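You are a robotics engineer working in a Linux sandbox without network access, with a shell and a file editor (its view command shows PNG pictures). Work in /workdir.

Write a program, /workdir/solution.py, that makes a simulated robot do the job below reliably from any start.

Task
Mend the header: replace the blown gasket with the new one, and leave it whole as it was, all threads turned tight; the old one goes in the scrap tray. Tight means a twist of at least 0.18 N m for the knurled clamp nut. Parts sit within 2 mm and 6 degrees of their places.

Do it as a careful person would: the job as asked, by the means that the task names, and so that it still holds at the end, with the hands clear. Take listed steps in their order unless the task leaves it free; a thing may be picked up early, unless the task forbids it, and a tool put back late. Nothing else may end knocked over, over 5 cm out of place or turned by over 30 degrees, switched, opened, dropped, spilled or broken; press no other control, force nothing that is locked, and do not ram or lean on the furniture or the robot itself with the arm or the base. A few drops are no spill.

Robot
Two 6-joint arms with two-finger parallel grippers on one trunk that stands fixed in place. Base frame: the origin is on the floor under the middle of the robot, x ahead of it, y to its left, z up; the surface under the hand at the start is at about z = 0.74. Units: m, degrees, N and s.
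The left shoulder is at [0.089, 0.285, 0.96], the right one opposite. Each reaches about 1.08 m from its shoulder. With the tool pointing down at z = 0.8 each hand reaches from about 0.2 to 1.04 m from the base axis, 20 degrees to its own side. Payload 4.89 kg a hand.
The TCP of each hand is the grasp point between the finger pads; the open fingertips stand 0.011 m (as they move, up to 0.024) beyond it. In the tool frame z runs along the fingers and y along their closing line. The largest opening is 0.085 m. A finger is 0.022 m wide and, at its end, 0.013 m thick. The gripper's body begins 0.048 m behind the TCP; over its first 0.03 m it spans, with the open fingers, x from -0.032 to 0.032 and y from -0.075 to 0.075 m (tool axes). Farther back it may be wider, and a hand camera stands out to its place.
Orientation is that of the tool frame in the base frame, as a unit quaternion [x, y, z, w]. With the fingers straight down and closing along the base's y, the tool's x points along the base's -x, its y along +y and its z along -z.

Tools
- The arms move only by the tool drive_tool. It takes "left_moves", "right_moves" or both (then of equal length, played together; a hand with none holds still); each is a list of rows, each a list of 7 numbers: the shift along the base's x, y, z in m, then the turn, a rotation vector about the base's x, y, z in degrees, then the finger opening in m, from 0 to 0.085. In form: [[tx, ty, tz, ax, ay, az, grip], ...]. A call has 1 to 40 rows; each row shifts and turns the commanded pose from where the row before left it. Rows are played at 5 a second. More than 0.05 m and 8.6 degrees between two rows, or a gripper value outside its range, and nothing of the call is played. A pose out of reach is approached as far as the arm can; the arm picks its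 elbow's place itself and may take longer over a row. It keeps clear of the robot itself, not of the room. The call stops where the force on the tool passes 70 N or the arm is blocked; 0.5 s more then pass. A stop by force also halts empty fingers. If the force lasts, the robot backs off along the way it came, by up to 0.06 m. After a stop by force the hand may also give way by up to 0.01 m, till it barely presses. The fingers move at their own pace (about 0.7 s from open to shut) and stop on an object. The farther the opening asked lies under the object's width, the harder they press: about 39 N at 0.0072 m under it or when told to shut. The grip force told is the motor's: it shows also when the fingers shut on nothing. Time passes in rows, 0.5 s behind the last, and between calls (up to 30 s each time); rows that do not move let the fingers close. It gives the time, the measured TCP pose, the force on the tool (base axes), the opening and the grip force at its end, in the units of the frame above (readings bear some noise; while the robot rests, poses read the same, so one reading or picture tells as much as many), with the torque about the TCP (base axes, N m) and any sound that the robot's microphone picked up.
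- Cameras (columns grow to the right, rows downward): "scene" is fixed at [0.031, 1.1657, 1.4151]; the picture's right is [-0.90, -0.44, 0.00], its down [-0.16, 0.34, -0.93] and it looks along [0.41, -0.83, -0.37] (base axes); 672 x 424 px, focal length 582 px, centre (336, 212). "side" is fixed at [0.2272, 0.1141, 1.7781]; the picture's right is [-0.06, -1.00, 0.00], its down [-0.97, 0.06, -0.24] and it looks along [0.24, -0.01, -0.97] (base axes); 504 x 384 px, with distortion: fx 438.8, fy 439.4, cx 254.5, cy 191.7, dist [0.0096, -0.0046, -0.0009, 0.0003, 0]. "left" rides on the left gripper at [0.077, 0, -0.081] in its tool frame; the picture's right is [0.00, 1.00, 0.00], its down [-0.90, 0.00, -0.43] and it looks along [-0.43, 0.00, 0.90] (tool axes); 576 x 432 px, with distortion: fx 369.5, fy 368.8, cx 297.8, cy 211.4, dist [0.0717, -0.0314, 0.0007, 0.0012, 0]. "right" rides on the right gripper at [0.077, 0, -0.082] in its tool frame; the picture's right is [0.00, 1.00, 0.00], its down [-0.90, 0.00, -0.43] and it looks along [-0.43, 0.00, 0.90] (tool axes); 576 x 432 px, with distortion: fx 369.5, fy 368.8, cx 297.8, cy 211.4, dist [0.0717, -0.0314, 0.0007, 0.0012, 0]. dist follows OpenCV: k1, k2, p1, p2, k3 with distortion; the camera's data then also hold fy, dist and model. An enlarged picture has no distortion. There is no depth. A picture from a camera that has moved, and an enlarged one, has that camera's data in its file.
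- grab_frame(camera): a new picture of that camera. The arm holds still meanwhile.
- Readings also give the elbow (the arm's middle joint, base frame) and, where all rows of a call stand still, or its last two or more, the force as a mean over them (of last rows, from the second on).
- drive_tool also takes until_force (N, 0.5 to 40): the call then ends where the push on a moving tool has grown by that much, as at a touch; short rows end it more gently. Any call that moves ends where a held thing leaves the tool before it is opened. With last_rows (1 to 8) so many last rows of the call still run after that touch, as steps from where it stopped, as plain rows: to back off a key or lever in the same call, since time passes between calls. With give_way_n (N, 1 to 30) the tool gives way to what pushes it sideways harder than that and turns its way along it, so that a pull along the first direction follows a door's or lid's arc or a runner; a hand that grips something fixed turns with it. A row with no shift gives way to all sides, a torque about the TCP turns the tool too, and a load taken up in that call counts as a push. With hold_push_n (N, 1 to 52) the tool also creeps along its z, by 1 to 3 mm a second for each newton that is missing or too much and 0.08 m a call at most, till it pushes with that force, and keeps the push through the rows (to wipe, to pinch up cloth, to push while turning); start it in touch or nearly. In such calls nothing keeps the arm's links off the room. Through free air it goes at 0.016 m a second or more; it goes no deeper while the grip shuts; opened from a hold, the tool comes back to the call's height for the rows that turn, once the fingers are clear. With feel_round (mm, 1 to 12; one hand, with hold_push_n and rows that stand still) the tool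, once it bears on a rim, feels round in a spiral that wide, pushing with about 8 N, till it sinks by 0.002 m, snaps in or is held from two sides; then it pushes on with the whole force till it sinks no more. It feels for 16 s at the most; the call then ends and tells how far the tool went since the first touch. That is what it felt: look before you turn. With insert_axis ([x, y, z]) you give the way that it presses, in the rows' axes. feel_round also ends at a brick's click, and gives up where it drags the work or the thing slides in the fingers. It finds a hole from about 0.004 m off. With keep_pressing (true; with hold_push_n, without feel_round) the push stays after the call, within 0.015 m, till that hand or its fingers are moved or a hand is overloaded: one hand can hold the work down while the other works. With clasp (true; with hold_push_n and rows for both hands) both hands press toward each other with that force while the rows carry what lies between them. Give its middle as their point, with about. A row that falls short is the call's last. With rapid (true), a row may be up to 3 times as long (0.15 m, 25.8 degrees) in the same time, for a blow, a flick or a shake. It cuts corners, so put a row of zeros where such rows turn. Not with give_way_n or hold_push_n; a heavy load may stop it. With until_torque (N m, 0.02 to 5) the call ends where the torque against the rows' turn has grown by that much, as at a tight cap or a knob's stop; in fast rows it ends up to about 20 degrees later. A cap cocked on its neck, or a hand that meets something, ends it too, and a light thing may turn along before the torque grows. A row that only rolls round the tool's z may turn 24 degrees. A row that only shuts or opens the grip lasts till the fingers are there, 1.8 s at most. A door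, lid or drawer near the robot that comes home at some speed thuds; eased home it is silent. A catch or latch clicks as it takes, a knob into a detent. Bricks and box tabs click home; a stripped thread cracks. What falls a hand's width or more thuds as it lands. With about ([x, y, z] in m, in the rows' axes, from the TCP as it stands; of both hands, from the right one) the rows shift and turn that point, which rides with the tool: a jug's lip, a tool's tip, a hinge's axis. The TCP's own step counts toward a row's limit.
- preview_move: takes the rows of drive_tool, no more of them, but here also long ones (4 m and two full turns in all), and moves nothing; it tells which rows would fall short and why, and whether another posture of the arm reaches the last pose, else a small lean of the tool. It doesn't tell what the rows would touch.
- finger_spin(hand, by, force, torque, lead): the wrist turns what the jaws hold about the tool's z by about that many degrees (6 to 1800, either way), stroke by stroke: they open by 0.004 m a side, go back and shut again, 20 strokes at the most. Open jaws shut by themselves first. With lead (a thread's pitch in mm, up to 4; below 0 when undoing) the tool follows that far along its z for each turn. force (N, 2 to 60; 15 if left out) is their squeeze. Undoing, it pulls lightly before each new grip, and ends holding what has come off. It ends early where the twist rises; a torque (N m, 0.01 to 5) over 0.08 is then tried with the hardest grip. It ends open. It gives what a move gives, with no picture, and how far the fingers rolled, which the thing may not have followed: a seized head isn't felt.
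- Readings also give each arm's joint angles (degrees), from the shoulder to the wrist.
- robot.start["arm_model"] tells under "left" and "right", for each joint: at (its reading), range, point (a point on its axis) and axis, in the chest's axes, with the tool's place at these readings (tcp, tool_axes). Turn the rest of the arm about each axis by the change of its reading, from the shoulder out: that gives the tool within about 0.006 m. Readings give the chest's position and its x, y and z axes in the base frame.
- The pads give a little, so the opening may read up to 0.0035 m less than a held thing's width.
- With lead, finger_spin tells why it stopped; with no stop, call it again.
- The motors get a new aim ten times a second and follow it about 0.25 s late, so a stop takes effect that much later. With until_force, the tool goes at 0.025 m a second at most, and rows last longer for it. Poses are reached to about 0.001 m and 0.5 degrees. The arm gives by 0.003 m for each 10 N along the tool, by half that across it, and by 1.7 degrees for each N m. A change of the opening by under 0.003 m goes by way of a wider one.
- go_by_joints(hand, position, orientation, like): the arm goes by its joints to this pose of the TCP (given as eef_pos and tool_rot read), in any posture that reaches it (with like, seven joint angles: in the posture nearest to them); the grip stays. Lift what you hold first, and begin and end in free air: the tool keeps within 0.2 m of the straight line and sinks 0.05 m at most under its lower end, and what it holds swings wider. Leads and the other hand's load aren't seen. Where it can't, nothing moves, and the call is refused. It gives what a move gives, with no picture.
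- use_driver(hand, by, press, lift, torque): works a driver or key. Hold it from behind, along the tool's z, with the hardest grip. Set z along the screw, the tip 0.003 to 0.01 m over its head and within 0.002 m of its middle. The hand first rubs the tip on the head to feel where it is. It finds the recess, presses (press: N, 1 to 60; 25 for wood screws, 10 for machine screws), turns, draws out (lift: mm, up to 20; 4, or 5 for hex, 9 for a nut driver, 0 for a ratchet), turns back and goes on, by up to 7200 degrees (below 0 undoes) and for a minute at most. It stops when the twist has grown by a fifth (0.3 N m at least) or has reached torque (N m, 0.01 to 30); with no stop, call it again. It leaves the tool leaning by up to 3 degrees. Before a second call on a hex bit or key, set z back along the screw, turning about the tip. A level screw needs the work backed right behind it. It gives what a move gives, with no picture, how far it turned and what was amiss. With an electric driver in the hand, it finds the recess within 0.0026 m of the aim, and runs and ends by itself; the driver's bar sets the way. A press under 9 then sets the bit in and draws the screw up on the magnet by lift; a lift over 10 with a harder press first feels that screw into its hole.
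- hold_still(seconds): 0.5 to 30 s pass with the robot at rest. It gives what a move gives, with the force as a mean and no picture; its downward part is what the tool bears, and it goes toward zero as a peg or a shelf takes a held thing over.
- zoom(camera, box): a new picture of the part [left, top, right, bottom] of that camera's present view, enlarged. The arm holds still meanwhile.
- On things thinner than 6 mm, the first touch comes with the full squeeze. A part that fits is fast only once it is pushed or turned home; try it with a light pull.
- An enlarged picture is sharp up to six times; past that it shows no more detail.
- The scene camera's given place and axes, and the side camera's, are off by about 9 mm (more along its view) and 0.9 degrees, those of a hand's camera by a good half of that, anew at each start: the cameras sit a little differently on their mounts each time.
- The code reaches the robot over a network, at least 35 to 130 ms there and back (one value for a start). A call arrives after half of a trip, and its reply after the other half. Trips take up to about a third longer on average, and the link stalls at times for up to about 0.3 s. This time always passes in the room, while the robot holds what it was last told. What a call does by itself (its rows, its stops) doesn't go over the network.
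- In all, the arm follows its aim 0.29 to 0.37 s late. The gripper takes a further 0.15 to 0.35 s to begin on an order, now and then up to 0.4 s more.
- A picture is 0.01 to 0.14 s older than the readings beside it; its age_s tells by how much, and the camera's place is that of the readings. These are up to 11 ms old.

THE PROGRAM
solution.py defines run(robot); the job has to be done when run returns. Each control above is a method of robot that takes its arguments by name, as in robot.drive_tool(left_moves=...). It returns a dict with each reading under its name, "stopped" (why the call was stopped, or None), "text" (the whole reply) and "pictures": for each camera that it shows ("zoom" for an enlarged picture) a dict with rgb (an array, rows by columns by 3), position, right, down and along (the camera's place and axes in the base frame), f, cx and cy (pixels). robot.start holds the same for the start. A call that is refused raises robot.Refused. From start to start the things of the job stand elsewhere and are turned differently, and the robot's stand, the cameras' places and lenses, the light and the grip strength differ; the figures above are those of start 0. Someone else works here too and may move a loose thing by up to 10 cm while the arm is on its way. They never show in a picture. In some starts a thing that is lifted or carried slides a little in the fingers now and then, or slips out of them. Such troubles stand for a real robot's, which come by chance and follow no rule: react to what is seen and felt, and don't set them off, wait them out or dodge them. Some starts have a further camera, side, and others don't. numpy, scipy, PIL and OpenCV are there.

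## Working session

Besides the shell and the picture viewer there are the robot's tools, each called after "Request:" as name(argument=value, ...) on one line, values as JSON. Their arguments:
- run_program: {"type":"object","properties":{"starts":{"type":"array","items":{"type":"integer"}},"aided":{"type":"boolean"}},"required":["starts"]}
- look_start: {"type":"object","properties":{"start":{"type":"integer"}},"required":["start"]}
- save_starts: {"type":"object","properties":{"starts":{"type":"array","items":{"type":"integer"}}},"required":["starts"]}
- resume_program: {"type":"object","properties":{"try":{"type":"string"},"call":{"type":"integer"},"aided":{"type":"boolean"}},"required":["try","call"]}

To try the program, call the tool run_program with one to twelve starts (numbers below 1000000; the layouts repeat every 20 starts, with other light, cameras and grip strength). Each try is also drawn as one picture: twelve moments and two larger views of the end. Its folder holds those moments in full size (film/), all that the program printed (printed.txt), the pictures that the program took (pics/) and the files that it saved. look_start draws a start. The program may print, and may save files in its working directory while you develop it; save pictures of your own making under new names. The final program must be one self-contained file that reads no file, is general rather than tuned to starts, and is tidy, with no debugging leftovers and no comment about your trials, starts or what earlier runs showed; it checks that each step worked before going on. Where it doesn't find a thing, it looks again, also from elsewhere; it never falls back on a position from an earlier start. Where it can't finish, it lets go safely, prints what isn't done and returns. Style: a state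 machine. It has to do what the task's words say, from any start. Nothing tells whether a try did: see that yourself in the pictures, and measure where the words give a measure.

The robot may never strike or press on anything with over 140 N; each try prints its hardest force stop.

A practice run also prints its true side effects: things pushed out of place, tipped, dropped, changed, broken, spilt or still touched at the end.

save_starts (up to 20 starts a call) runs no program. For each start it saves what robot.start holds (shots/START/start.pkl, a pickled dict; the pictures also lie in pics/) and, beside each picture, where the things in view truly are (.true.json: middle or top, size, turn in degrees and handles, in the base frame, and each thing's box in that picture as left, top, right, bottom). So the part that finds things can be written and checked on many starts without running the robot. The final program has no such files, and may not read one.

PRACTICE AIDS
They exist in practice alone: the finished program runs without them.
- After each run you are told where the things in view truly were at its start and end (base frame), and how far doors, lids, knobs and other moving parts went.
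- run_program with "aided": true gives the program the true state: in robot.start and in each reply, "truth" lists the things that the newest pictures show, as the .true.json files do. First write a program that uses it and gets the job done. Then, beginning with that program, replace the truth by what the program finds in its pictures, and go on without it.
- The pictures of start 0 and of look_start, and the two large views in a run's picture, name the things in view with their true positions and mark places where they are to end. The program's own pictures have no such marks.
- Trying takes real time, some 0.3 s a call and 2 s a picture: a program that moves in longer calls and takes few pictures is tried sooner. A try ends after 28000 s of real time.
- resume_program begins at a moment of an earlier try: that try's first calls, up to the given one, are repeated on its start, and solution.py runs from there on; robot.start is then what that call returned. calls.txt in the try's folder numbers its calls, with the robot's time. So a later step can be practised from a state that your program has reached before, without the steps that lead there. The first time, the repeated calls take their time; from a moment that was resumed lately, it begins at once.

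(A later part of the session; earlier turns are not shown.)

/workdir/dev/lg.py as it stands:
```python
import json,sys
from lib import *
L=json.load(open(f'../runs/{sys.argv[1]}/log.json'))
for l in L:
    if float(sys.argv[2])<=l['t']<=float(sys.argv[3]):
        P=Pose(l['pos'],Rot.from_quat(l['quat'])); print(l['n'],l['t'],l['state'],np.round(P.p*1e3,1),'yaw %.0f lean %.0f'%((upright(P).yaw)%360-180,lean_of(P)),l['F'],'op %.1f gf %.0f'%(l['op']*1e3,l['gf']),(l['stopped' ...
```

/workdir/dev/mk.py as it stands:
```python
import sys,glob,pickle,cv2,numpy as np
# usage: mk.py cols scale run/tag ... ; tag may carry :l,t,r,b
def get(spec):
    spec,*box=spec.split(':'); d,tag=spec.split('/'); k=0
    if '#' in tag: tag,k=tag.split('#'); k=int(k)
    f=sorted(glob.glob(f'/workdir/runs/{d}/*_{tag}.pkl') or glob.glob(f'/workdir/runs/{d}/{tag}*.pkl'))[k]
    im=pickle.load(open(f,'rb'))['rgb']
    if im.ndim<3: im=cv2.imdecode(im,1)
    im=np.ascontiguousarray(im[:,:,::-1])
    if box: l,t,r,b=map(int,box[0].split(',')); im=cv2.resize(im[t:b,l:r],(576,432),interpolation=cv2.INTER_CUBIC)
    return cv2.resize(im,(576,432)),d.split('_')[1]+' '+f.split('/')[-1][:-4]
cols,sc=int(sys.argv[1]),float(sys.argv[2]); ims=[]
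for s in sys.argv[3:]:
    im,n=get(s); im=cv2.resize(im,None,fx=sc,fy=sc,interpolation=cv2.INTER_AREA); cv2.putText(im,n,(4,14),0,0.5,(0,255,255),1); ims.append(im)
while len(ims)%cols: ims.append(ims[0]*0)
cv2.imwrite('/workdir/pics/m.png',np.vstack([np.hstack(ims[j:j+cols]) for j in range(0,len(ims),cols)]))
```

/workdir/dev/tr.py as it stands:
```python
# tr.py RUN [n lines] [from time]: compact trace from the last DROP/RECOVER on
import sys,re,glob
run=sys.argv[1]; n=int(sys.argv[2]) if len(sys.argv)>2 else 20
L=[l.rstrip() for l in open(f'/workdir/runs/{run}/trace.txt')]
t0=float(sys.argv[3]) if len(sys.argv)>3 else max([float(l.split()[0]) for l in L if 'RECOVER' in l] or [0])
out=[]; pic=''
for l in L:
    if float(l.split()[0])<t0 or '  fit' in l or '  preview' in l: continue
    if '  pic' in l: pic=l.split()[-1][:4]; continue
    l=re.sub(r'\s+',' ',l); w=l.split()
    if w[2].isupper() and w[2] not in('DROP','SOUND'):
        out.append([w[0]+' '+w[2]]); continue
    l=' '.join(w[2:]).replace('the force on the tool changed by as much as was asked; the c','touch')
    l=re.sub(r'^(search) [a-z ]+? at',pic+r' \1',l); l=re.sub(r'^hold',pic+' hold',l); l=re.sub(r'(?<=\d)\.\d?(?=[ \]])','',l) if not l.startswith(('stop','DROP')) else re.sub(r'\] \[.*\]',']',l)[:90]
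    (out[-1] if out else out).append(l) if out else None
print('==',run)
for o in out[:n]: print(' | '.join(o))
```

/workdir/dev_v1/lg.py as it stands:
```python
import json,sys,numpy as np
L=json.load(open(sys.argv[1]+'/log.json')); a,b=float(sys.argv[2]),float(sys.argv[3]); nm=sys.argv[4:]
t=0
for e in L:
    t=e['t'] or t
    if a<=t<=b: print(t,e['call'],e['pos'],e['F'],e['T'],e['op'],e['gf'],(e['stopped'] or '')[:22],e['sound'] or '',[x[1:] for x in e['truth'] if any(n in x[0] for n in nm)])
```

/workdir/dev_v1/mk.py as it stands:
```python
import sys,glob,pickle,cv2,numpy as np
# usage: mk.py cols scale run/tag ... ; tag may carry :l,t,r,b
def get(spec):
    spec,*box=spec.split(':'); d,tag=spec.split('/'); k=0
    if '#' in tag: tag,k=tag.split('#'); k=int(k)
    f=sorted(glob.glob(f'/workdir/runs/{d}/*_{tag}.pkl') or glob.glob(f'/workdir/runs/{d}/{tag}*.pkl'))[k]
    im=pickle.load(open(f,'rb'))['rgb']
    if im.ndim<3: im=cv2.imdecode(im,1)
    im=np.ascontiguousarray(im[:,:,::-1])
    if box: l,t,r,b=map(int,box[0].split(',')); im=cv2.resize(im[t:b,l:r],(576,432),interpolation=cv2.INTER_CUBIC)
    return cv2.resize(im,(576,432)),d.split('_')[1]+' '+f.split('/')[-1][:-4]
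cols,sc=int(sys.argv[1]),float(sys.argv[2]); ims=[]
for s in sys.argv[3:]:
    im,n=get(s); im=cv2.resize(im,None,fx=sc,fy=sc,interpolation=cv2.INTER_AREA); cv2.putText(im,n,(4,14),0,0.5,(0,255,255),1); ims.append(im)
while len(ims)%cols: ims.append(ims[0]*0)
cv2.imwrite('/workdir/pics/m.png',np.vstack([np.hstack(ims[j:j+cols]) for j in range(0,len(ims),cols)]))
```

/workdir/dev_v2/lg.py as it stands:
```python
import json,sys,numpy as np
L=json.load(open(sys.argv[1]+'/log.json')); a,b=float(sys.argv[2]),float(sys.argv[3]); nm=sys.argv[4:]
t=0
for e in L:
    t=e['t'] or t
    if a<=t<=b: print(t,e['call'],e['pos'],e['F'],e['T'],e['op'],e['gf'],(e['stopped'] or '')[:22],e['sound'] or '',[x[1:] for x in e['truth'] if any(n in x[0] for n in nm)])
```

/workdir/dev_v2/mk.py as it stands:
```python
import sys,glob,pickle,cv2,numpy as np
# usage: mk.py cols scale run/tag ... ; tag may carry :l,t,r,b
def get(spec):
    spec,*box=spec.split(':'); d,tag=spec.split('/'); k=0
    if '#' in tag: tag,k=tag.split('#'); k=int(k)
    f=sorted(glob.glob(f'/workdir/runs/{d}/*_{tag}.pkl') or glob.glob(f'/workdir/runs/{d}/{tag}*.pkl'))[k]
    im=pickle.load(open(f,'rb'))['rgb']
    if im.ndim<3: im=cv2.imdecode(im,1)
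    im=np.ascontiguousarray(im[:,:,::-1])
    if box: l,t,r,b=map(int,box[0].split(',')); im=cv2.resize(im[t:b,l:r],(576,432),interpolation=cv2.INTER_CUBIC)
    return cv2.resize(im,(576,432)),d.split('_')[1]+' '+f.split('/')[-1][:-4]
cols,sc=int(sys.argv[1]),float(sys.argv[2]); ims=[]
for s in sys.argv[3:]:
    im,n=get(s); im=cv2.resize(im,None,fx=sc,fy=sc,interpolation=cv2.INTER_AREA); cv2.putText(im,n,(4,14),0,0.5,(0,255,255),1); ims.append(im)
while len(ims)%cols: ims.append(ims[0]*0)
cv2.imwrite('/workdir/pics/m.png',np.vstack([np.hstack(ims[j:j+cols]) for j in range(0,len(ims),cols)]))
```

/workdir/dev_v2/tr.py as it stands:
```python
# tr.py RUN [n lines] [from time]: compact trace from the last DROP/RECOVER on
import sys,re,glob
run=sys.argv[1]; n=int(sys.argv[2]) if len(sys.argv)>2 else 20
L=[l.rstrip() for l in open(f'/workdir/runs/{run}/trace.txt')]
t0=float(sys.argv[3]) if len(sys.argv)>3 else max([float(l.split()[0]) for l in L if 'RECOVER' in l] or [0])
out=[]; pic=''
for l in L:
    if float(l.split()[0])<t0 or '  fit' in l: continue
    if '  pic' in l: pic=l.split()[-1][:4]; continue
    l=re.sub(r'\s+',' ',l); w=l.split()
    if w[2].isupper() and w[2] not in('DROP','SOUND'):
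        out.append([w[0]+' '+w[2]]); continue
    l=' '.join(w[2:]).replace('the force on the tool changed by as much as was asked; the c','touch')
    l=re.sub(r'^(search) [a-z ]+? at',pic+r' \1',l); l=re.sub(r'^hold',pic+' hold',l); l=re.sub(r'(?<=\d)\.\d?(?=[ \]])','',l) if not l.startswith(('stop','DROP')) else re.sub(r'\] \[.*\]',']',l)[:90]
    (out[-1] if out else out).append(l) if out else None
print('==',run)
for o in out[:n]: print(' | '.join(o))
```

Request:
run_program(starts=[18,28,30,32,33,38,42,44,46], aided=true)

```text
start 18: the program ran to its end; ended at 890 s after 527 calls; force stops 0; side effects: none; picture: runs/028_start18/film.png
truly, at the start (base frame, m): new gasket middle [0.44, 0.024, 0.759], turned -101.0 degrees; header casting middle [0.456, 0.175, 0.788], turned -90.0 degrees; clamp yoke middle [0.427, 0.175, 0.798], turned -90.0 degrees; knurled clamp nut middle [0.427, 0.21, 0.823], turned -90.0 degrees; knurled clamp nut middle [0.427, 0.14, 0.823], turned -90.0 degrees; blown gasket middle [0.427, 0.175, 0.771], turned -90.0 degrees; scrap tray top [0.316, 0.001, 0.744], turned -83.0 degrees; wet header leaflet middle [0.625, 0.103, 0.873], turned -92.0 degrees; gasket rest middle [0.44, 0.024, 0.749], turned -101.0 degrees; scrap tray middle [0.316, 0.001, 0.751], turned -83.0 degrees; whistle lever middle [0.333, -0.209, 0.764], turned -90.0 degrees
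truly, at the end (base frame, m): new gasket middle [0.427, 0.176, 0.771], turned -90.0 degrees; header casting middle [0.457, 0.176, 0.788], turned -90.0 degrees; clamp yoke middle [0.427, 0.175, 0.798], turned -90.0 degrees; knurled clamp nut middle [0.427, 0.21, 0.823], turned 2.0 degrees; knurled clamp nut middle [0.427, 0.14, 0.823], turned -3.0 degrees; blown gasket middle [0.317, 0.002, 0.745], turned 97.0 degrees; scrap tray top [0.316, 0.001, 0.744], turned -83.0 degrees; gasket rest middle [0.44, 0.024, 0.749], turned -101.0 degrees; wet header leaflet middle [0.625, 0.103, 0.873], turned -92.0 degrees; scrap tray middle [0.316, 0.001, 0.751], turned -83.0 degrees; whistle bell middle [0.333, -0.435, 0.773], turned -90.0 degrees; whistle leaflet middle [0.631, -0.335, 0.873], turned -90.0 degrees; spacer sleeve middle [0.333, -0.37, 0.771], turned -90.0 degrees; valve bonnet middle [0.263, -0.385, 0.768], turned -90.0 degrees; acorn nut middle [0.339, -0.313, 0.763], turned -90.0 degrees; whistle parts board middle [0.299, -0.335, 0.753], turned -90.0 degrees
The header is mended.
t 890 previews 127 {'find': 23, 'drop': 0, 'recover': 0, 'set_right': 0, 'drag': 0, 'back_off': 0}

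start 28: the program ran to its end; ended at 914 s after 540 calls; force stops 0; side effects: none; picture: runs/028_start28/film.png
truly, at the start (base frame, m): new gasket middle [0.566, -0.106, 0.759], turned -99.0 degrees; header casting middle [0.556, 0.075, 0.788], turned -90.0 degrees; clamp yoke middle [0.527, 0.075, 0.798], turned -90.0 degrees; knurled clamp nut middle [0.527, 0.11, 0.823], turned -90.0 degrees; knurled clamp nut middle [0.527, 0.04, 0.823], turned -90.0 degrees; blown gasket middle [0.527, 0.075, 0.771], turned -90.0 degrees; scrap tray top [0.417, -0.077, 0.744], turned -81.0 degrees; whistle leaflet middle [0.731, -0.435, 0.873], turned -90.0 degrees; wet header leaflet middle [0.731, 0.005, 0.873], turned -90.0 degrees; gasket rest middle [0.566, -0.106, 0.749], turned -99.0 degrees; whistle lever middle [0.433, -0.309, 0.764], turned -90.0 degrees; acorn nut middle [0.439, -0.413, 0.763], turned -90.0 degrees; valve spring middle [0.363, -0.26, 0.759], turned -90.0 degrees; scrap tray middle [0.417, -0.077, 0.751], turned -81.0 degrees; steel ball middle [0.363, -0.31, 0.761], turned -90.0 degrees; valve plunger middle [0.363, -0.365, 0.763], turned -90.0 degrees
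truly, at the end (base frame, m): new gasket middle [0.527, 0.075, 0.771], turned -90.0 degrees; header casting middle [0.557, 0.075, 0.788], turned -90.0 degrees; clamp yoke middle [0.527, 0.075, 0.798], turned -90.0 degrees; knurled clamp nut middle [0.527, 0.11, 0.823], turned -1.0 degrees; knurled clamp nut middle [0.527, 0.04, 0.823], turned -61.0 degrees; blown gasket middle [0.416, -0.074, 0.745], turned -83.0 degrees; scrap tray top [0.417, -0.077, 0.744], turned -81.0 degrees; scrap tray middle [0.417, -0.077, 0.751], turned -81.0 degrees; wet header leaflet middle [0.731, 0.005, 0.873], turned -90.0 degrees; gasket rest middle [0.566, -0.106, 0.749], turned -99.0 degrees; whistle bell middle [0.433, -0.535, 0.773], turned -90.0 degrees; spacer sleeve middle [0.433, -0.47, 0.771], turned -90.0 degrees; valve bonnet middle [0.363, -0.485, 0.768], turned -90.0 degrees; acorn nut middle [0.439, -0.413, 0.763], turned -90.0 degrees; copper washer middle [0.363, -0.55, 0.759], turned -90.0 degrees; pivot pin middle [0.36, -0.42, 0.761], turned -90.0 degrees
The header is mended.
t 914 previews 131 {'find': 26, 'drop': 0, 'recover': 2, 'set_right': 0, 'drag': 0, 'back_off': 0}

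start 30: the program ran to its end; ended at 885 s after 518 calls; force stops 0; side effects: none; picture: runs/028_start30/film.png
truly, at the start (base frame, m): new gasket middle [0.51, 0.022, 0.759], turned -104.0 degrees; header casting middle [0.556, 0.175, 0.788], turned -90.0 degrees; clamp yoke middle [0.527, 0.175, 0.798], turned -90.0 degrees; knurled clamp nut middle [0.527, 0.21, 0.823], turned -90.0 degrees; knurled clamp nut middle [0.527, 0.14, 0.823], turned -90.0 degrees; blown gasket middle [0.527, 0.175, 0.771], turned -90.0 degrees; scrap tray top [0.376, 0.004, 0.744], turned -86.0 degrees; wet header leaflet middle [0.732, 0.103, 0.873], turned -91.0 degrees; whistle lever middle [0.433, -0.209, 0.764], turned -90.0 degrees; gasket rest middle [0.51, 0.022, 0.749], turned -104.0 degrees; valve spring middle [0.363, -0.16, 0.759], turned -90.0 degrees; whistle leaflet middle [0.731, -0.335, 0.873], turned -90.0 degrees; steel ball middle [0.363, -0.21, 0.761], turned -90.0 degrees; valve plunger middle [0.363, -0.265, 0.763], turned -90.0 degrees; scrap tray middle [0.376, 0.004, 0.751], turned -86.0 degrees; acorn nut middle [0.439, -0.313, 0.763], turned -90.0 degrees
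truly, at the end (base frame, m): new gasket middle [0.526, 0.175, 0.771], turned -90.0 degrees; header casting middle [0.556, 0.174, 0.788], turned -90.0 degrees; clamp yoke middle [0.527, 0.176, 0.798], turned -90.0 degrees; knurled clamp nut middle [0.527, 0.21, 0.823], turned 28.0 degrees; knurled clamp nut middle [0.527, 0.14, 0.823], turned 25.0 degrees; blown gasket middle [0.378, 0.005, 0.745], turned -86.0 degrees; scrap tray top [0.376, 0.004, 0.744], turned -86.0 degrees; gasket rest middle [0.51, 0.022, 0.749], turned -104.0 degrees; wet header leaflet middle [0.732, 0.103, 0.873], turned -91.0 degrees; scrap tray middle [0.376, 0.004, 0.751], turned -86.0 degrees; whistle bell middle [0.433, -0.435, 0.773], turned -90.0 degrees; spacer sleeve middle [0.433, -0.37, 0.771], turned -90.0 degrees; copper washer middle [0.363, -0.45, 0.759], turned -90.0 degrees; valve bonnet middle [0.363, -0.385, 0.768], turned -90.0 degrees; acorn nut middle [0.439, -0.313, 0.763], turned -90.0 degrees; whistle parts board middle [0.399, -0.335, 0.753], turned -90.0 degrees
The header is mended.
t 884 previews 122 {'find': 21, 'drop': 0, 'recover': 0, 'set_right': 0, 'drag': 0, 'back_off': 0}

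start 32: the program ran to its end; ended at 826 s after 503 calls; force stops 0; side effects: none; picture: runs/028_start32/film.png
truly, at the start (base frame, m): new gasket middle [0.9, -0.069, 0.759], turned -74.0 degrees; header casting middle [0.906, 0.125, 0.788], turned -90.0 degrees; clamp yoke middle [0.877, 0.125, 0.798], turned -90.0 degrees; knurled clamp nut middle [0.877, 0.16, 0.823], turned -90.0 degrees; knurled clamp nut middle [0.877, 0.09, 0.823], turned -90.0 degrees; blown gasket middle [0.877, 0.125, 0.771], turned -90.0 degrees; scrap tray top [0.735, 0.013, 0.744], turned -109.0 degrees; valve spring middle [0.713, -0.21, 0.759], turned -90.0 degrees; steel ball middle [0.713, -0.26, 0.761], turned -90.0 degrees; valve plunger middle [0.713, -0.315, 0.763], turned -90.0 degrees; pivot pin middle [0.71, -0.37, 0.761], turned -90.0 degrees; whistle lever middle [0.783, -0.259, 0.764], turned -90.0 degrees; valve bonnet middle [0.713, -0.435, 0.768], turned -90.0 degrees; whistle parts board middle [0.749, -0.385, 0.753], turned -90.0 degrees; acorn nut middle [0.789, -0.363, 0.763], turned -90.0 degrees; scrap tray middle [0.735, 0.013, 0.751], turned -109.0 degrees
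truly, at the end (base frame, m): new gasket middle [0.877, 0.125, 0.771], turned -90.0 degrees; header casting middle [0.905, 0.125, 0.788], turned -90.0 degrees; clamp yoke middle [0.877, 0.124, 0.798], turned -90.0 degrees; knurled clamp nut middle [0.877, 0.16, 0.823], turned 22.0 degrees; knurled clamp nut middle [0.877, 0.09, 0.823], turned 37.0 degrees; blown gasket middle [0.735, 0.014, 0.745], turned -109.0 degrees; scrap tray top [0.735, 0.013, 0.744], turned -109.0 degrees; scrap tray middle [0.735, 0.013, 0.751], turned -109.0 degrees; wet header leaflet middle [1.081, 0.055, 0.873], turned -90.0 degrees; gasket rest middle [0.9, -0.069, 0.749], turned -74.0 degrees; valve spring middle [0.713, -0.21, 0.759], turned -90.0 degrees; valve bonnet middle [0.713, -0.435, 0.768], turned -90.0 degrees; copper washer middle [0.713, -0.5, 0.759], turned -90.0 degrees; whistle lever middle [0.783, -0.259, 0.764], turned -90.0 degrees; pivot pin middle [0.71, -0.37, 0.761], turned -90.0 degrees
The header is mended.
t 826 previews 131 {'find': 23, 'drop': 0, 'recover': 0, 'set_right': 0, 'drag': 0, 'back_off': 0}

start 33: the program ran to its end; ended at 844 s after 505 calls; force stops 0; side effects: none; picture: runs/028_start33/film.png
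truly, at the start (base frame, m): new gasket middle [0.465, -0.073, 0.759], turned -74.0 degrees; header casting middle [0.456, 0.075, 0.788], turned -90.0 degrees; clamp yoke middle [0.427, 0.075, 0.798], turned -90.0 degrees; knurled clamp nut middle [0.427, 0.11, 0.823], turned -90.0 degrees; knurled clamp nut middle [0.427, 0.04, 0.823], turned -90.0 degrees; blown gasket middle [0.427, 0.075, 0.771], turned -90.0 degrees; scrap tray top [0.326, -0.123, 0.744], turned -86.0 degrees; whistle leaflet middle [0.631, -0.435, 0.873], turned -90.0 degrees; wet header leaflet middle [0.633, 0.005, 0.873], turned -89.0 degrees; gasket rest middle [0.465, -0.073, 0.749], turned -74.0 degrees; whistle lever middle [0.333, -0.309, 0.764], turned -90.0 degrees; acorn nut middle [0.339, -0.413, 0.763], turned -90.0 degrees; scrap tray middle [0.326, -0.123, 0.751], turned -86.0 degrees; spacer sleeve middle [0.333, -0.47, 0.771], turned -90.0 degrees; valve plunger middle [0.263, -0.365, 0.763], turned -90.0 degrees; whistle parts board middle [0.299, -0.435, 0.753], turned -90.0 degrees
truly, at the end (base frame, m): new gasket middle [0.427, 0.075, 0.771], turned -90.0 degrees; header casting middle [0.455, 0.075, 0.788], turned -90.0 degrees; clamp yoke middle [0.427, 0.075, 0.798], turned -90.0 degrees; knurled clamp nut middle [0.427, 0.11, 0.823], turned 46.0 degrees; knurled clamp nut middle [0.427, 0.04, 0.823], turned 57.0 degrees; blown gasket middle [0.327, -0.121, 0.745], turned -86.0 degrees; scrap tray top [0.326, -0.123, 0.744], turned -86.0 degrees; gasket rest middle [0.465, -0.073, 0.749], turned -74.0 degrees; wet header leaflet middle [0.633, 0.005, 0.873], turned -89.0 degrees; scrap tray middle [0.326, -0.123, 0.751], turned -86.0 degrees; whistle leaflet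 middle [0.631, -0.435, 0.873], turned -90.0 degrees; whistle bell middle [0.333, -0.535, 0.773], turned -90.0 degrees; spacer sleeve middle [0.333, -0.47, 0.771], turned -90.0 degrees; acorn nut middle [0.339, -0.413, 0.763], turned -90.0 degrees; valve bonnet middle [0.263, -0.485, 0.768], turned -90.0 degrees; whistle parts board middle [0.299, -0.435, 0.753], turned -90.0 degrees
The header is mended.
t 844 previews 103 {'find': 22, 'drop': 0, 'recover': 0, 'set_right': 0, 'drag': 0, 'back_off': 0}

start 38: the program ran to its end; ended at 835 s after 501 calls; force stops 0; side effects: none; picture: runs/028_start38/film.png
truly, at the start (base frame, m): new gasket middle [0.44, 0.024, 0.759], turned -101.0 degrees; header casting middle [0.456, 0.175, 0.788], turned -90.0 degrees; clamp yoke middle [0.427, 0.175, 0.798], turned -90.0 degrees; knurled clamp nut middle [0.427, 0.21, 0.823], turned -90.0 degrees; knurled clamp nut middle [0.427, 0.14, 0.823], turned -90.0 degrees; blown gasket middle [0.427, 0.175, 0.771], turned -90.0 degrees; scrap tray top [0.316, 0.001, 0.744], turned -83.0 degrees; wet header leaflet middle [0.625, 0.103, 0.873], turned -92.0 degrees; gasket rest middle [0.44, 0.024, 0.749], turned -101.0 degrees; scrap tray middle [0.316, 0.001, 0.751], turned -83.0 degrees; whistle lever middle [0.333, -0.209, 0.764], turned -90.0 degrees; valve spring middle [0.263, -0.16, 0.759], turned -90.0 degrees; whistle leaflet middle [0.631, -0.335, 0.873], turned -90.0 degrees; steel ball middle [0.263, -0.21, 0.761], turned -90.0 degrees
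truly, at the end (base frame, m): new gasket middle [0.427, 0.175, 0.771], turned -90.0 degrees; header casting middle [0.456, 0.175, 0.788], turned -90.0 degrees; clamp yoke middle [0.427, 0.175, 0.798], turned -90.0 degrees; knurled clamp nut middle [0.427, 0.21, 0.823], turned 2.0 degrees; knurled clamp nut middle [0.427, 0.14, 0.823], turned 23.0 degrees; blown gasket middle [0.316, 0.0, 0.745], turned -83.0 degrees; scrap tray top [0.316, 0.001, 0.744], turned -83.0 degrees; gasket rest middle [0.44, 0.024, 0.749], turned -101.0 degrees; wet header leaflet middle [0.625, 0.103, 0.873], turned -92.0 degrees; scrap tray middle [0.316, 0.001, 0.751], turned -83.0 degrees; whistle bell middle [0.333, -0.435, 0.773], turned -90.0 degrees; whistle leaflet middle [0.631, -0.335, 0.873], turned -90.0 degrees; spacer sleeve middle [0.333, -0.37, 0.771], turned -90.0 degrees; copper washer middle [0.263, -0.45, 0.759], turned -90.0 degrees; valve bonnet middle [0.263, -0.385, 0.768], turned -90.0 degrees; acorn nut middle [0.339, -0.313, 0.763], turned -90.0 degrees
The header is mended.
t 835 previews 123 {'find': 21, 'drop': 0, 'recover': 0, 'set_right': 0, 'drag': 0, 'back_off': 0}

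start 42: the program ran to its end; ended at 1043 s after 571 calls; force stops 0; side effects: none; picture: runs/028_start42/film.png
truly, at the start (base frame, m): new gasket middle [0.579, -0.095, 0.759], turned -90.0 degrees; header casting middle [0.556, 0.125, 0.788], turned -90.0 degrees; clamp yoke middle [0.527, 0.125, 0.798], turned -90.0 degrees; knurled clamp nut middle [0.527, 0.16, 0.823], turned -90.0 degrees; knurled clamp nut middle [0.527, 0.09, 0.823], turned -90.0 degrees; blown gasket middle [0.527, 0.125, 0.771], turned -90.0 degrees; scrap tray top [0.427, -0.031, 0.744], turned -95.0 degrees; gasket rest middle [0.579, -0.095, 0.749], turned -90.0 degrees; wet header leaflet middle [0.731, 0.055, 0.873], turned -90.0 degrees; scrap tray middle [0.427, -0.031, 0.751], turned -95.0 degrees; whistle lever middle [0.433, -0.259, 0.764], turned -90.0 degrees; valve spring middle [0.363, -0.21, 0.759], turned -90.0 degrees; steel ball middle [0.363, -0.26, 0.761], turned -90.0 degrees; valve plunger middle [0.363, -0.315, 0.763], turned -90.0 degrees; whistle leaflet middle [0.731, -0.385, 0.873], turned -90.0 degrees; acorn nut middle [0.439, -0.363, 0.763], turned -90.0 degrees
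truly, at the end (base frame, m): new gasket middle [0.527, 0.125, 0.771], turned -90.0 degrees; header casting middle [0.557, 0.125, 0.788], turned -90.0 degrees; clamp yoke middle [0.528, 0.125, 0.798], turned -90.0 degrees; knurled clamp nut middle [0.527, 0.16, 0.823], turned 73.0 degrees; knurled clamp nut middle [0.527, 0.09, 0.823], turned 26.0 degrees; blown gasket middle [0.426, -0.03, 0.745], turned -94.0 degrees; scrap tray top [0.426, -0.032, 0.744], turned -94.0 degrees; scrap tray middle [0.426, -0.032, 0.751], turned -94.0 degrees; wet header leaflet middle [0.731, 0.055, 0.873], turned -90.0 degrees; whistle bell middle [0.433, -0.485, 0.773], turned -90.0 degrees; gasket rest middle [0.579, -0.095, 0.749], turned -90.0 degrees; spacer sleeve middle [0.433, -0.42, 0.771], turned -90.0 degrees; valve bonnet middle [0.363, -0.435, 0.768], turned -90.0 degrees; copper washer middle [0.363, -0.5, 0.759], turned -90.0 degrees; acorn nut middle [0.439, -0.363, 0.763], turned -90.0 degrees; pivot pin middle [0.36, -0.37, 0.761], turned -90.0 degrees
The header is mended.
t 1042 previews 159 {'find': 25, 'drop': 0, 'recover': 1, 'set_right': 2, 'drag': 0, 'back_off': 0}

start 44: the program ran to its end; ended at 866 s after 500 calls; force stops 0; side effects: none; picture: runs/028_start44/film.png
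truly, at the start (base frame, m): new gasket middle [0.633, -0.143, 0.759], turned -93.0 degrees; header casting middle [0.656, 0.075, 0.788], turned -90.0 degrees; clamp yoke middle [0.627, 0.075, 0.798], turned -90.0 degrees; knurled clamp nut middle [0.627, 0.11, 0.823], turned -90.0 degrees; knurled clamp nut middle [0.627, 0.04, 0.823], turned -90.0 degrees; blown gasket middle [0.627, 0.075, 0.771], turned -90.0 degrees; scrap tray top [0.502, -0.037, 0.744], turned 85.0 degrees; whistle leaflet middle [0.831, -0.435, 0.873], turned -90.0 degrees; whistle lever middle [0.533, -0.309, 0.764], turned -90.0 degrees; gasket rest middle [0.633, -0.143, 0.749], turned -93.0 degrees; acorn nut middle [0.539, -0.413, 0.763], turned -90.0 degrees; spacer sleeve middle [0.533, -0.47, 0.771], turned -90.0 degrees; steel ball middle [0.463, -0.31, 0.761], turned -90.0 degrees; valve plunger middle [0.463, -0.365, 0.763], turned -90.0 degrees; valve spring middle [0.463, -0.26, 0.759], turned -90.0 degrees; whistle parts board middle [0.499, -0.435, 0.753], turned -90.0 degrees
truly, at the end (base frame, m): new gasket middle [0.627, 0.075, 0.771], turned -90.0 degrees; header casting middle [0.656, 0.076, 0.788], turned -90.0 degrees; clamp yoke middle [0.627, 0.076, 0.798], turned -90.0 degrees; knurled clamp nut middle [0.627, 0.11, 0.823], turned 28.0 degrees; knurled clamp nut middle [0.627, 0.04, 0.823], turned 22.0 degrees; blown gasket middle [0.502, -0.037, 0.745], turned -95.0 degrees; scrap tray top [0.502, -0.037, 0.744], turned 85.0 degrees; scrap tray middle [0.502, -0.037, 0.751], turned 85.0 degrees; wet header leaflet middle [0.837, 0.009, 0.873], turned -90.0 degrees; gasket rest middle [0.633, -0.143, 0.749], turned -93.0 degrees; whistle bell middle [0.533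, -0.535, 0.773], turned -90.0 degrees; valve bonnet middle [0.463, -0.485, 0.768], turned -90.0 degrees; spacer sleeve middle [0.533, -0.47, 0.771], turned -90.0 degrees; copper washer middle [0.463, -0.55, 0.759], turned -90.0 degrees; pivot pin middle [0.461, -0.42, 0.761], turned -90.0 degrees; valve plunger middle [0.463, -0.365, 0.763], turned -90.0 degrees
The header is mended.
t 866 previews 114 {'find': 21, 'drop': 0, 'recover': 0, 'set_right': 0, 'drag': 0, 'back_off': 0}

start 46: the program ran to its end; ended at 1195 s after 624 calls; force stops 0; side effects: none; picture: runs/028_start46/film.png
truly, at the start (base frame, m): new gasket middle [0.562, -0.013, 0.759], turned -97.0 degrees; header casting middle [0.606, 0.175, 0.788], turned -90.0 degrees; clamp yoke middle [0.577, 0.175, 0.798], turned -90.0 degrees; knurled clamp nut middle [0.577, 0.21, 0.823], turned -90.0 degrees; knurled clamp nut middle [0.577, 0.14, 0.823], turned -90.0 degrees; blown gasket middle [0.577, 0.175, 0.771], turned -90.0 degrees; scrap tray top [0.458, 0.053, 0.744], turned -91.0 degrees; gasket rest middle [0.562, -0.013, 0.749], turned -97.0 degrees; scrap tray middle [0.458, 0.053, 0.751], turned -91.0 degrees; whistle lever middle [0.483, -0.209, 0.764], turned -90.0 degrees; valve spring middle [0.413, -0.16, 0.759], turned -90.0 degrees; wet header leaflet middle [0.778, 0.103, 0.873], turned -90.0 degrees; steel ball middle [0.413, -0.21, 0.761], turned -90.0 degrees; valve plunger middle [0.413, -0.265, 0.763], turned -90.0 degrees; acorn nut middle [0.489, -0.313, 0.763], turned -90.0 degrees; pivot pin middle [0.41, -0.32, 0.761], turned -90.0 degrees
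truly, at the end (base frame, m): new gasket middle [0.577, 0.175, 0.771], turned -90.0 degrees; header casting middle [0.606, 0.176, 0.788], turned -90.0 degrees; clamp yoke middle [0.578, 0.175, 0.798], turned -90.0 degrees; knurled clamp nut middle [0.425, 0.256, 0.748], turned 74.0 degrees; knurled clamp nut middle [0.631, 0.303, 0.748], turned -164.0 degrees; blown gasket middle [0.458, 0.053, 0.745], turned 89.0 degrees; scrap tray top [0.458, 0.052, 0.744], turned -91.0 degrees; wet header leaflet middle [0.778, 0.103, 0.873], turned -90.0 degrees; scrap tray middle [0.458, 0.052, 0.751], turned -91.0 degrees; whistle bell middle [0.483, -0.435, 0.773], turned -90.0 degrees; gasket rest middle [0.562, -0.013, 0.749], turned -97.0 degrees; copper washer middle [0.413, -0.45, 0.759], turned -90.0 degrees; valve bonnet middle [0.413, -0.385, 0.768], turned -90.0 degrees; spacer sleeve middle [0.483, -0.37, 0.771], turned -90.0 degrees; pivot pin middle [0.41, -0.32, 0.761], turned -90.0 degrees; whistle parts board middle [0.449, -0.335, 0.753], turned -90.0 degrees
Stopped: the first nut cannot be set upright. Not done: first nut to the header, second nut to the header.
t 1195 previews 146 {'find': 21, 'drop': 0, 'recover': 1, 'set_right': 20, 'drag': 0, 'back_off': 0}
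```

```bash
cd /workdir/dev; python3 tr.py 028_start46 12 | cut -c1-260; python3 tr.py 028_start42 14 | cut -c1-230; for s in 28 42 46; do grep -B4 -A2 RECOVER ../runs/028_start$s/trace.txt | grep -v -E "fit|pic" | cut -c1-170; done; grep -h preview ../runs/028_*/trace.txt | cut -d' ' -f3- | sed 's/[0-9.]\+/N/g' | sort | uniq -c | sort -rn | head
```

```text
== 028_start46
524 RECOVER | p061 search [639 55 754] yaw 150 tilt 179 err [-0 -0 -1] 0 tilt 180 | p064 search [425 254 740] yaw -104 tilt 0 err [ 0 -1 0] 0 tilt 0 | p064 search [458 53 743] yaw 88 tilt 0 err [ 0 0 -0] -0 tilt 0 | p064 search [459 54 739] yaw -91 tilt 0 err 
546 FIND | grip turn cost 73 yaw -330 lean -25 [634 52 765] | p065 search [639 55 754] yaw 150 tilt 179 err [-0 -0 -1] 0 tilt 180
573 GRASP | grip turn cost 73 yaw -330 lean -25 [634 52 765]
596 LIFT | p067 hold True [-1 0 13] at [639 56 876] yaw 150 tilt 178 err [ 0 0 -1] 0 tilt 180
602 SET_RIGHT | stop [0.4736, 0.2137, 0.7665] touch | p068 hold True [-1 0 13] at [476 224 758] yaw -11 tilt 95 err [ 0 0 -0] -0 tilt 95 | p069 hold True [-1 0 13] at [473 211 875] yaw 13 tilt 156 err [ 0 0 -1] 0 tilt 155
636 SET_RIGHT | stop [0.3782, 0.2168, 0.762] touch
666 FIND | grip turn cost 42 yaw -135 lean -18 [397 235 768] | p070 search [378 227 751] yaw -39 tilt 90 err [ 0 -0 -1] -0 tilt 90
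668 GRASP | grip turn cost 40 yaw -129 lean -11 [387 238 767]
688 LIFT | p072 hold True [-10 0 18] at [378 227 871] yaw -39 tilt 90 err [ 0 -0 -0] -0 tilt 90
694 SET_RIGHT | stop [0.379, 0.2079, 0.7614] touch
724 FIND | grip work cost 4 yaw -134 lean -20 [394 222 773] | p073 search [385 214 744] yaw -73 tilt 19 err [2 1 3] -0 tilt 0
728 GRASP | grip work cost 4 yaw -133 lean -20 [392 221 773]
== 028_start42
258 RECOVER | p018 search [499 -20 755] yaw 119 tilt 179 err [-0 0 -0] -0 tilt 180 | p021 search [387 194 741 ] yaw -105 tilt 0 err [ 0 -0 1 ] -0 tilt 0 | p021 search [578 -94 758] yaw -90 tilt 0 err [-0 0 0] 0 tilt 0 | p021 searc
279 FIND | grip turn cost 75 yaw -180 lean -25 [506 -20 766] | p022 search [499 -20 755] yaw 119 tilt 179 err [-0 0 -0] -0 tilt 180
305 GRASP | grip turn cost 73 yaw -180 lean -25 [506 -21 766]
316 LIFT | p024 hold True [-1 -0 12] at [498 -20 876] yaw 119 tilt 177 err [-0 -0 -0] -0 tilt 180
322 SET_RIGHT | stop [0.3461, 0.0888, 0.7619] touch
356 FIND | grip turn cost 41 yaw -150 lean -25 [370 103 768] | p025 search [356 87 751] yaw 119 tilt 90 err [-0 -0 -1] -0 tilt 90
359 GRASP | grip turn cost 39 yaw -150 lean -25 [371 96 766]
372 LIFT | p027 hold True [-7 0 18] at [357 88 876 ] yaw 121 tilt 91 err [ 1 0 -0] 0 tilt 90
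379 SET_RIGHT | stop [0.3477, 0.0902, 0.7615] touch
412 FIND | grip work cost 2 yaw -150 lean 0 [359 97 774] | askew None | p030 search [357 94 745] yaw 89 tilt 6 err [-0 -0 5] 0 tilt 0
435 FIND | grip work cost 2 yaw -1 lean 0 [358 96 774] | p031 search [354 94 744] yaw 89 tilt 5 err [-2 -1 4] -0 tilt 0
440 GRASP | grip work cost 2 yaw -0 lean 0 [355 95 772]
456 LIFT | p033 hold True [-3 -0 33] at [356 95 853] yaw 89 tilt 0 err [-0 -0 -0] 0 tilt 0
462 LAY_DOWN | p034 hold True [-3 -0 34] at [ 507 -104 853 ] yaw 89 tilt 0 err [ 0 0 -2 ] -0 tilt 0 | stop [0.5025, -0.1063, 0.7732] touch
180 #86 UNSCREW second nut the bench at [527.1 109.8 814.6] yaw -89.8 tilt 0.3 err [ 0.1 -0.2 -0.4] 0.2 tilt 0
241 #103   stop [0.5268, 0.11, 0.8525] [-0.3, 0.4, -0.3] [0.02, 0.01, -0.02] the force on the tool changed by as much as was asked; the c
254 #108 LIFT second nut the bench at [527.1 109.9 826.7] yaw -90.0 tilt 0.0 err [ 0.1 -0.1 -0.3] -0.0 tilt 0
257 #109   stop [0.527, 0.11, 0.8895] [0.5, 0.5, -0.5] [0.0, -0.01, 0.01] the held thing left the tool; the commanded pose is now the 
257 #109 RECOVER second nut the bench at [527.1 109.9 826.7] yaw -90.0 tilt 0.0 err [ 0.1 -0.1  4.7] -0.0 tilt 0
--
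614 #384 LIFT yoke the header at [527.   74.8 781.5] yaw -90.0 tilt 0.5 err [ 0.2 -0.1  0.5] -0.0 tilt 0
618 #385   stop [0.5269, 0.0751, 0.8841] [-0.1, -0.2, 0.1] [-0.02, 0.0, 0.01] the held thing left the tool; the commanded pose is now the 
618 #385 RECOVER yoke the header at [527.   74.8 781.5] yaw -90.0 tilt 0.5 err [ 0.2 -0.1  0.5] -0.0 tilt 0
253 #112   hold True [ 0.9 -0.1 27.6] at [527.7 159.8 861.7] yaw -90.0 tilt 0.5 err [ 0.8 -0.1 -0.3] 0.0 tilt 0
253 #112 LAY_DOWN second nut the bench at [527.7 159.8 861.7] yaw -90.0 tilt 0.5 err [ 0.8 -0.1 -0.3] 0.0 tilt 0
253 #113     preview hort: row 1, 2, 3 (row 1: joint 6 at its end (1 is at the shoulder); short by 0.041 m an
258 #121   stop [0.5393, -0.0573, 0.8892] [0.3, 0.3, -0.9] [-0.07, -0.02, -0.01] the held thing left the tool; the commanded pose is now the 
258 #121 RECOVER second nut the bench at [527.7 159.8 861.7] yaw -90.0 tilt 0.5 err [140.8 -35.1 121.7] 0.0 tilt 0
521 #326 LIFT first nut the header at [596.8  55.1 738.6] yaw -149.7 tilt 0.3 err [-0.2 -0.9 -1.4] 0.3 tilt 1
524 #327   stop [0.5973, 0.0561, 0.827] [-0.3, 0.6, -0.2] [0.02, 0.01, 0.01] the held thing left the tool; the commanded pose is now the 
524 #327 RECOVER first nut the header at [596.8  55.1 738.6] yaw -149.7 tilt 0.3 err [-43.2  -0.9  -1.4] 0.3 tilt 180
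      3     preview hort: row N (row N: the arm would meet the robot's body; short by N m and N degree
      1     preview hort: row N, N, N (row N: joint N at its end (N is at the shoulder); short by N m an
      1     preview hort: row N (row N: joint N at its end (N is at the shoulder); short by N m and N 
```

```bash
cd /workdir/dev; awk '$1>=724 && $1<=830' ../runs/028_start46/trace.txt | cut -c1-170 | head -50; python3 lg.py 028_start46 602 625 nut | cut -c1-220; awk '$1>=596 && $1<=700' ../runs/028_start28/trace.txt | grep -v -E "fit|pic" | cut -c1-170 | head -30;  python3 mk.py 3 0.7 028_start46/p068 028_start46/p073 028_start46/p074 028_start46/p075 028_start46/p077 028_start42/p029
```

```text
724 #408 FIND first nut the header at [386.9 215.6 743.5] yaw -73.9 tilt 19.6 err [3.8 3.5 3. ] 0.1 tilt 0
724 #409   grip work cost 4 yaw -134 lean -20 [394. 222. 773.]
728 #411   pic p073_find_firstnut
728 #411     fit 0.50 paint 0.52 [385.2 214.  744.3] tilt 19
728 #411     fit 0.94 paint 0.43 [385.5 214.2 739. ] tilt 0
728 #411     fit 0.94 paint 0.41 [385.3 214.  738.6] tilt 0
728 #411     fit 0.94 paint 0.41 [385.2 213.8 738.3] tilt 0
728 #411     fit 0.94 paint 0.42 [385.3 214.  738.6] tilt 0
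728 #411     fit 0.46 paint 0.52 [379.4 218.7 745.2] tilt 50
728 #411     fit 0.45 paint 0.52 [379.2 218.6 744.9] tilt 50
728 #411     fit 0.45 paint 0.46 [381.8 208.7 745.4] tilt 50
728 #411     fit 0.45 paint 0.47 [381.6 208.4 744.9] tilt 50
728 #411     fit 0.45 paint 0.48 [390.1 208.2 745.2] tilt 50
728 #411     fit 0.45 paint 0.48 [390.  208.  744.9] tilt 50
728 #411     fit 0.59 paint 0.45 [384.1 212.7 756.5] tilt 180
728 #411     fit 0.56 paint 0.46 [383.4 212.  754.7] tilt 180
728 #411     fit 0.53 paint 0.11 [414.7 248.4 745.2] tilt 50
728 #411     fit 0.50 paint 0.11 [414.5 248.4 744.9] tilt 50
728 #411     fit 0.59 paint 0.19 [419.  244.3 745.1] tilt 50
728 #411     fit 0.48 paint 0.18 [419.  244.1 744.9] tilt 50
728 #411   search first nut at [385.2 214.  744.3] yaw -73.4 tilt 19.5 err [2.1 1.8 3.8] -0.4 tilt 0
728 #411 GRASP first nut the header at [385.2 214.  744.3] yaw -73.4 tilt 19.5 err [2.1 1.8 3.8] -0.4 tilt 0
728 #412   grip work cost 4 yaw -133 lean -20 [392. 221. 773.]
742 #415   pic p074_grasp_firstnut
742 #415 FIND first nut the header at [385.2 214.  744.3] yaw -73.4 tilt 19.5 err [2.1 1.8 3.8] -0.4 tilt 0
742 #418   grip work cost 6 yaw -163 lean -10 [391. 218. 773.]
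749 #421   pic p075_find_firstnut
749 #421     fit 0.94 paint 0.40 [385.3 214.3 739. ] tilt 0
749 #421     fit 0.94 paint 0.40 [385.2 214.3 738.6] tilt 0
749 #421     fit 0.94 paint 0.40 [385.1 214.2 738.4] tilt 0
749 #421     fit 0.94 paint 0.40 [385.1 214.2 738.6] tilt 0
749 #421     fit 0.53 paint 0.40 [379.2 211.2 745.3] tilt 50
749 #421     fit 0.51 paint 0.40 [379.  211.1 744.9] tilt 50
749 #421     fit 0.60 paint 0.44 [383.7 213.8 756. ] tilt 180
749 #421     fit 0.57 paint 0.44 [383.2 213.6 754.7] tilt 180
764 #425   pic p076_find_firstnut
764 #425   askew None
772 #427   pic p077_find_firstnut
772 #427     fit 0.79 paint 0.43 [382.3 210.3 744.1] tilt 19
772 #427     fit 0.79 paint 0.42 [381.6 210.7 741.2] tilt 19
772 #427     fit 0.80 paint 0.48 [385.2 214.4 738.8] tilt 0
772 #427     fit 0.80 paint 0.48 [385.1 214.4 738.6] tilt 0
772 #427     fit 0.49 paint 0.60 [388.2 208.9 745.3] tilt 50
772 #427     fit 0.48 paint 0.60 [388.  208.9 744.9] tilt 50
772 #427     fit 0.47 paint 0.51 [391.1 218.2 745.2] tilt 50
772 #427     fit 0.49 paint 0.53 [390.7 218.5 744.9] tilt 50
772 #427     fit 0.46 paint 0.64 [390.6 205.4 751.1] tilt 90
772 #427     fit 0.47 paint 0.63 [390.4 205.3 751. ] tilt 90
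772 #427     fit 0.46 paint 0.69 [394.3 209.4 751. ] tilt 90
772 #427     fit 0.47 paint 0.70 [395.8 214.1 751.1] tilt 90
356 602.5 lift [633.4  52.5 888.2] yaw 30 lean -25 [-0.8, -0.1, 0.4] op 25.5 gf 37   [[0.425, 0.256, 0.748], 74.0, 0] [[0.639, 0.056, 0.87], 156.0, 180]
360 620.9 set_right [473.5 213.8 890.5] yaw -105 lean 0 [0.6, -1.2, -0.1] op 25.5 gf 38   [[0.425, 0.256, 0.748], 74.0, 0] [[0.474, 0.215, 0.871], 19.0, 155]
361 623.9 set_right [473.3 210.5 887.1] yaw -105 lean 60 [-0.2, -0.5, -0.6] op 25.5 gf 37   [[0.425, 0.256, 0.748], 74.0, 0] [[0.478, 0.228, 0.879], -11.0, 95]
597 #371   hold True [-0.5 -0.3 51.9] at [527.2  74.5 823.6] yaw -90.0 tilt 0.3 err [ 0.2 -0.5 -0.4] 0.0 tilt 0
597 #371   thread_on True
602 #372   stop [0.5277, 0.0745, 0.8326] [0.2, -0.2, -2.3] [-0.04, -0.02, 0.0] the force on the tool changed by as much as was asked; the c
604 #374 FIND yoke the header at [527.   74.9 780.7] yaw -90.0 tilt 0.0 err [-1.  -0.1 -0.3] -0.0 tilt 0
604 #376   grip work cost 5 yaw -90 lean 0 [527.  75. 828.]
606 #378   search yoke at [527.1  74.9 782.8] yaw -90.0 tilt 0.8 err [-0.7  0.   1.8] -0.0 tilt 0
606 #378 GRASP yoke the header at [527.1  74.9 782.8] yaw -90.0 tilt 0.8 err [-0.7  0.   1.8] -0.0 tilt 0
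606 #380   grip work cost 4 yaw -90 lean 0 [527.  75. 830.]
614 #384 LIFT yoke the header at [527.   74.8 781.5] yaw -90.0 tilt 0.5 err [ 0.2 -0.1  0.5] -0.0 tilt 0
618 #385   stop [0.5269, 0.0751, 0.8841] [-0.1, -0.2, 0.1] [-0.02, 0.0, 0.01] the held thing left the tool; the commanded pose is now the 
618 #385 RECOVER yoke the header at [527.   74.8 781.5] yaw -90.0 tilt 0.5 err [ 0.2 -0.1  0.5] -0.0 tilt 0
622 #389   search yoke at [527.1  74.9 780.8] yaw -89.9 tilt 1.1 err [-0.2  0.  -0.2] 0.1 tilt 0
622 #389 FIND yoke the header at [527.1  74.9 780.8] yaw -89.9 tilt 1.1 err [-0.2  0.  -0.2] 0.1 tilt 0
622 #391   grip work cost 6 yaw -90 lean 0 [527.  75. 828.]
625 #393   search yoke at [527.1  74.9 780.8] yaw -89.9 tilt 1.2 err [-0.2  0.  -0.2] 0.1 tilt 0
625 #393 FIND first nut the header at [496.8 -64.8 739.7] yaw 135.0 tilt 0.2 err [-0.2  0.3 -0.3] 0.0 tilt 0
625 #395   grip work cost 1 yaw -165 lean 0 [497. -65. 768.]
630 #397   search first nut at [497.  -64.6 739.7] yaw 135.0 tilt 0.2 err [-0.   0.5 -0.3] -0.0 tilt 0
630 #397 GRASP first nut the header at [497.  -64.6 739.7] yaw 135.0 tilt 0.2 err [-0.   0.5 -0.3] -0.0 tilt 0
630 #399   grip work cost 0 yaw -165 lean 0 [497. -65. 768.]
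638 #403 LIFT first nut the header at [497.  -64.3 739.7] yaw 135.0 tilt 0.2 err [-0.  -0.2 -0.3] -0.0 tilt 0
645 #406   hold True [ 1.3 -0.4 26.8] at [498.  -64.1 863.1] yaw 135.0 tilt 0.4 err [0.9 0.9 0.1] 0.0 tilt 0
645 #406 PUT_ON first nut the header at [498.  -64.1 863.1] yaw 135.0 tilt 0.4 err [0.9 0.9 0.1] 0.0 tilt 0
648 #411   hold True [ 1.2 -0.4 27. ] at [526.7  39.5 863.7] yaw 150.0 tilt 0.2 err [-0.2  0.5  0.7] -0.0 tilt 1
653 #419   hold True [ 1.1 -0.4 27.1] at [527.   40.1 834.6] yaw 150.1 tilt 0.4 err [0.  0.1 0.6] 0.1 tilt 1
655 #424   hold True [ 1.3 -0.4 26.9] at [527.3  40.2 824.1] yaw 150.2 tilt 0.2 err [0.3 0.2 1.1] 0.2 tilt 1
655 #424   thread_on True
657 #425   stop [0.5265, 0.0398, 0.8499] [-0.2, 0.2, -0.2] [0.01, -0.01, 0.02] the force on the tool changed by as much as was asked; the c
659 #427 FIND first nut the header at [527.1  40.7 823. ] yaw 150.2 tilt 0.1 err [0.2 0.7 1. ] 0.2 tilt 0
659 #431   grip work cost 1 yaw -150 lean 0 [527.  41. 851.]
```

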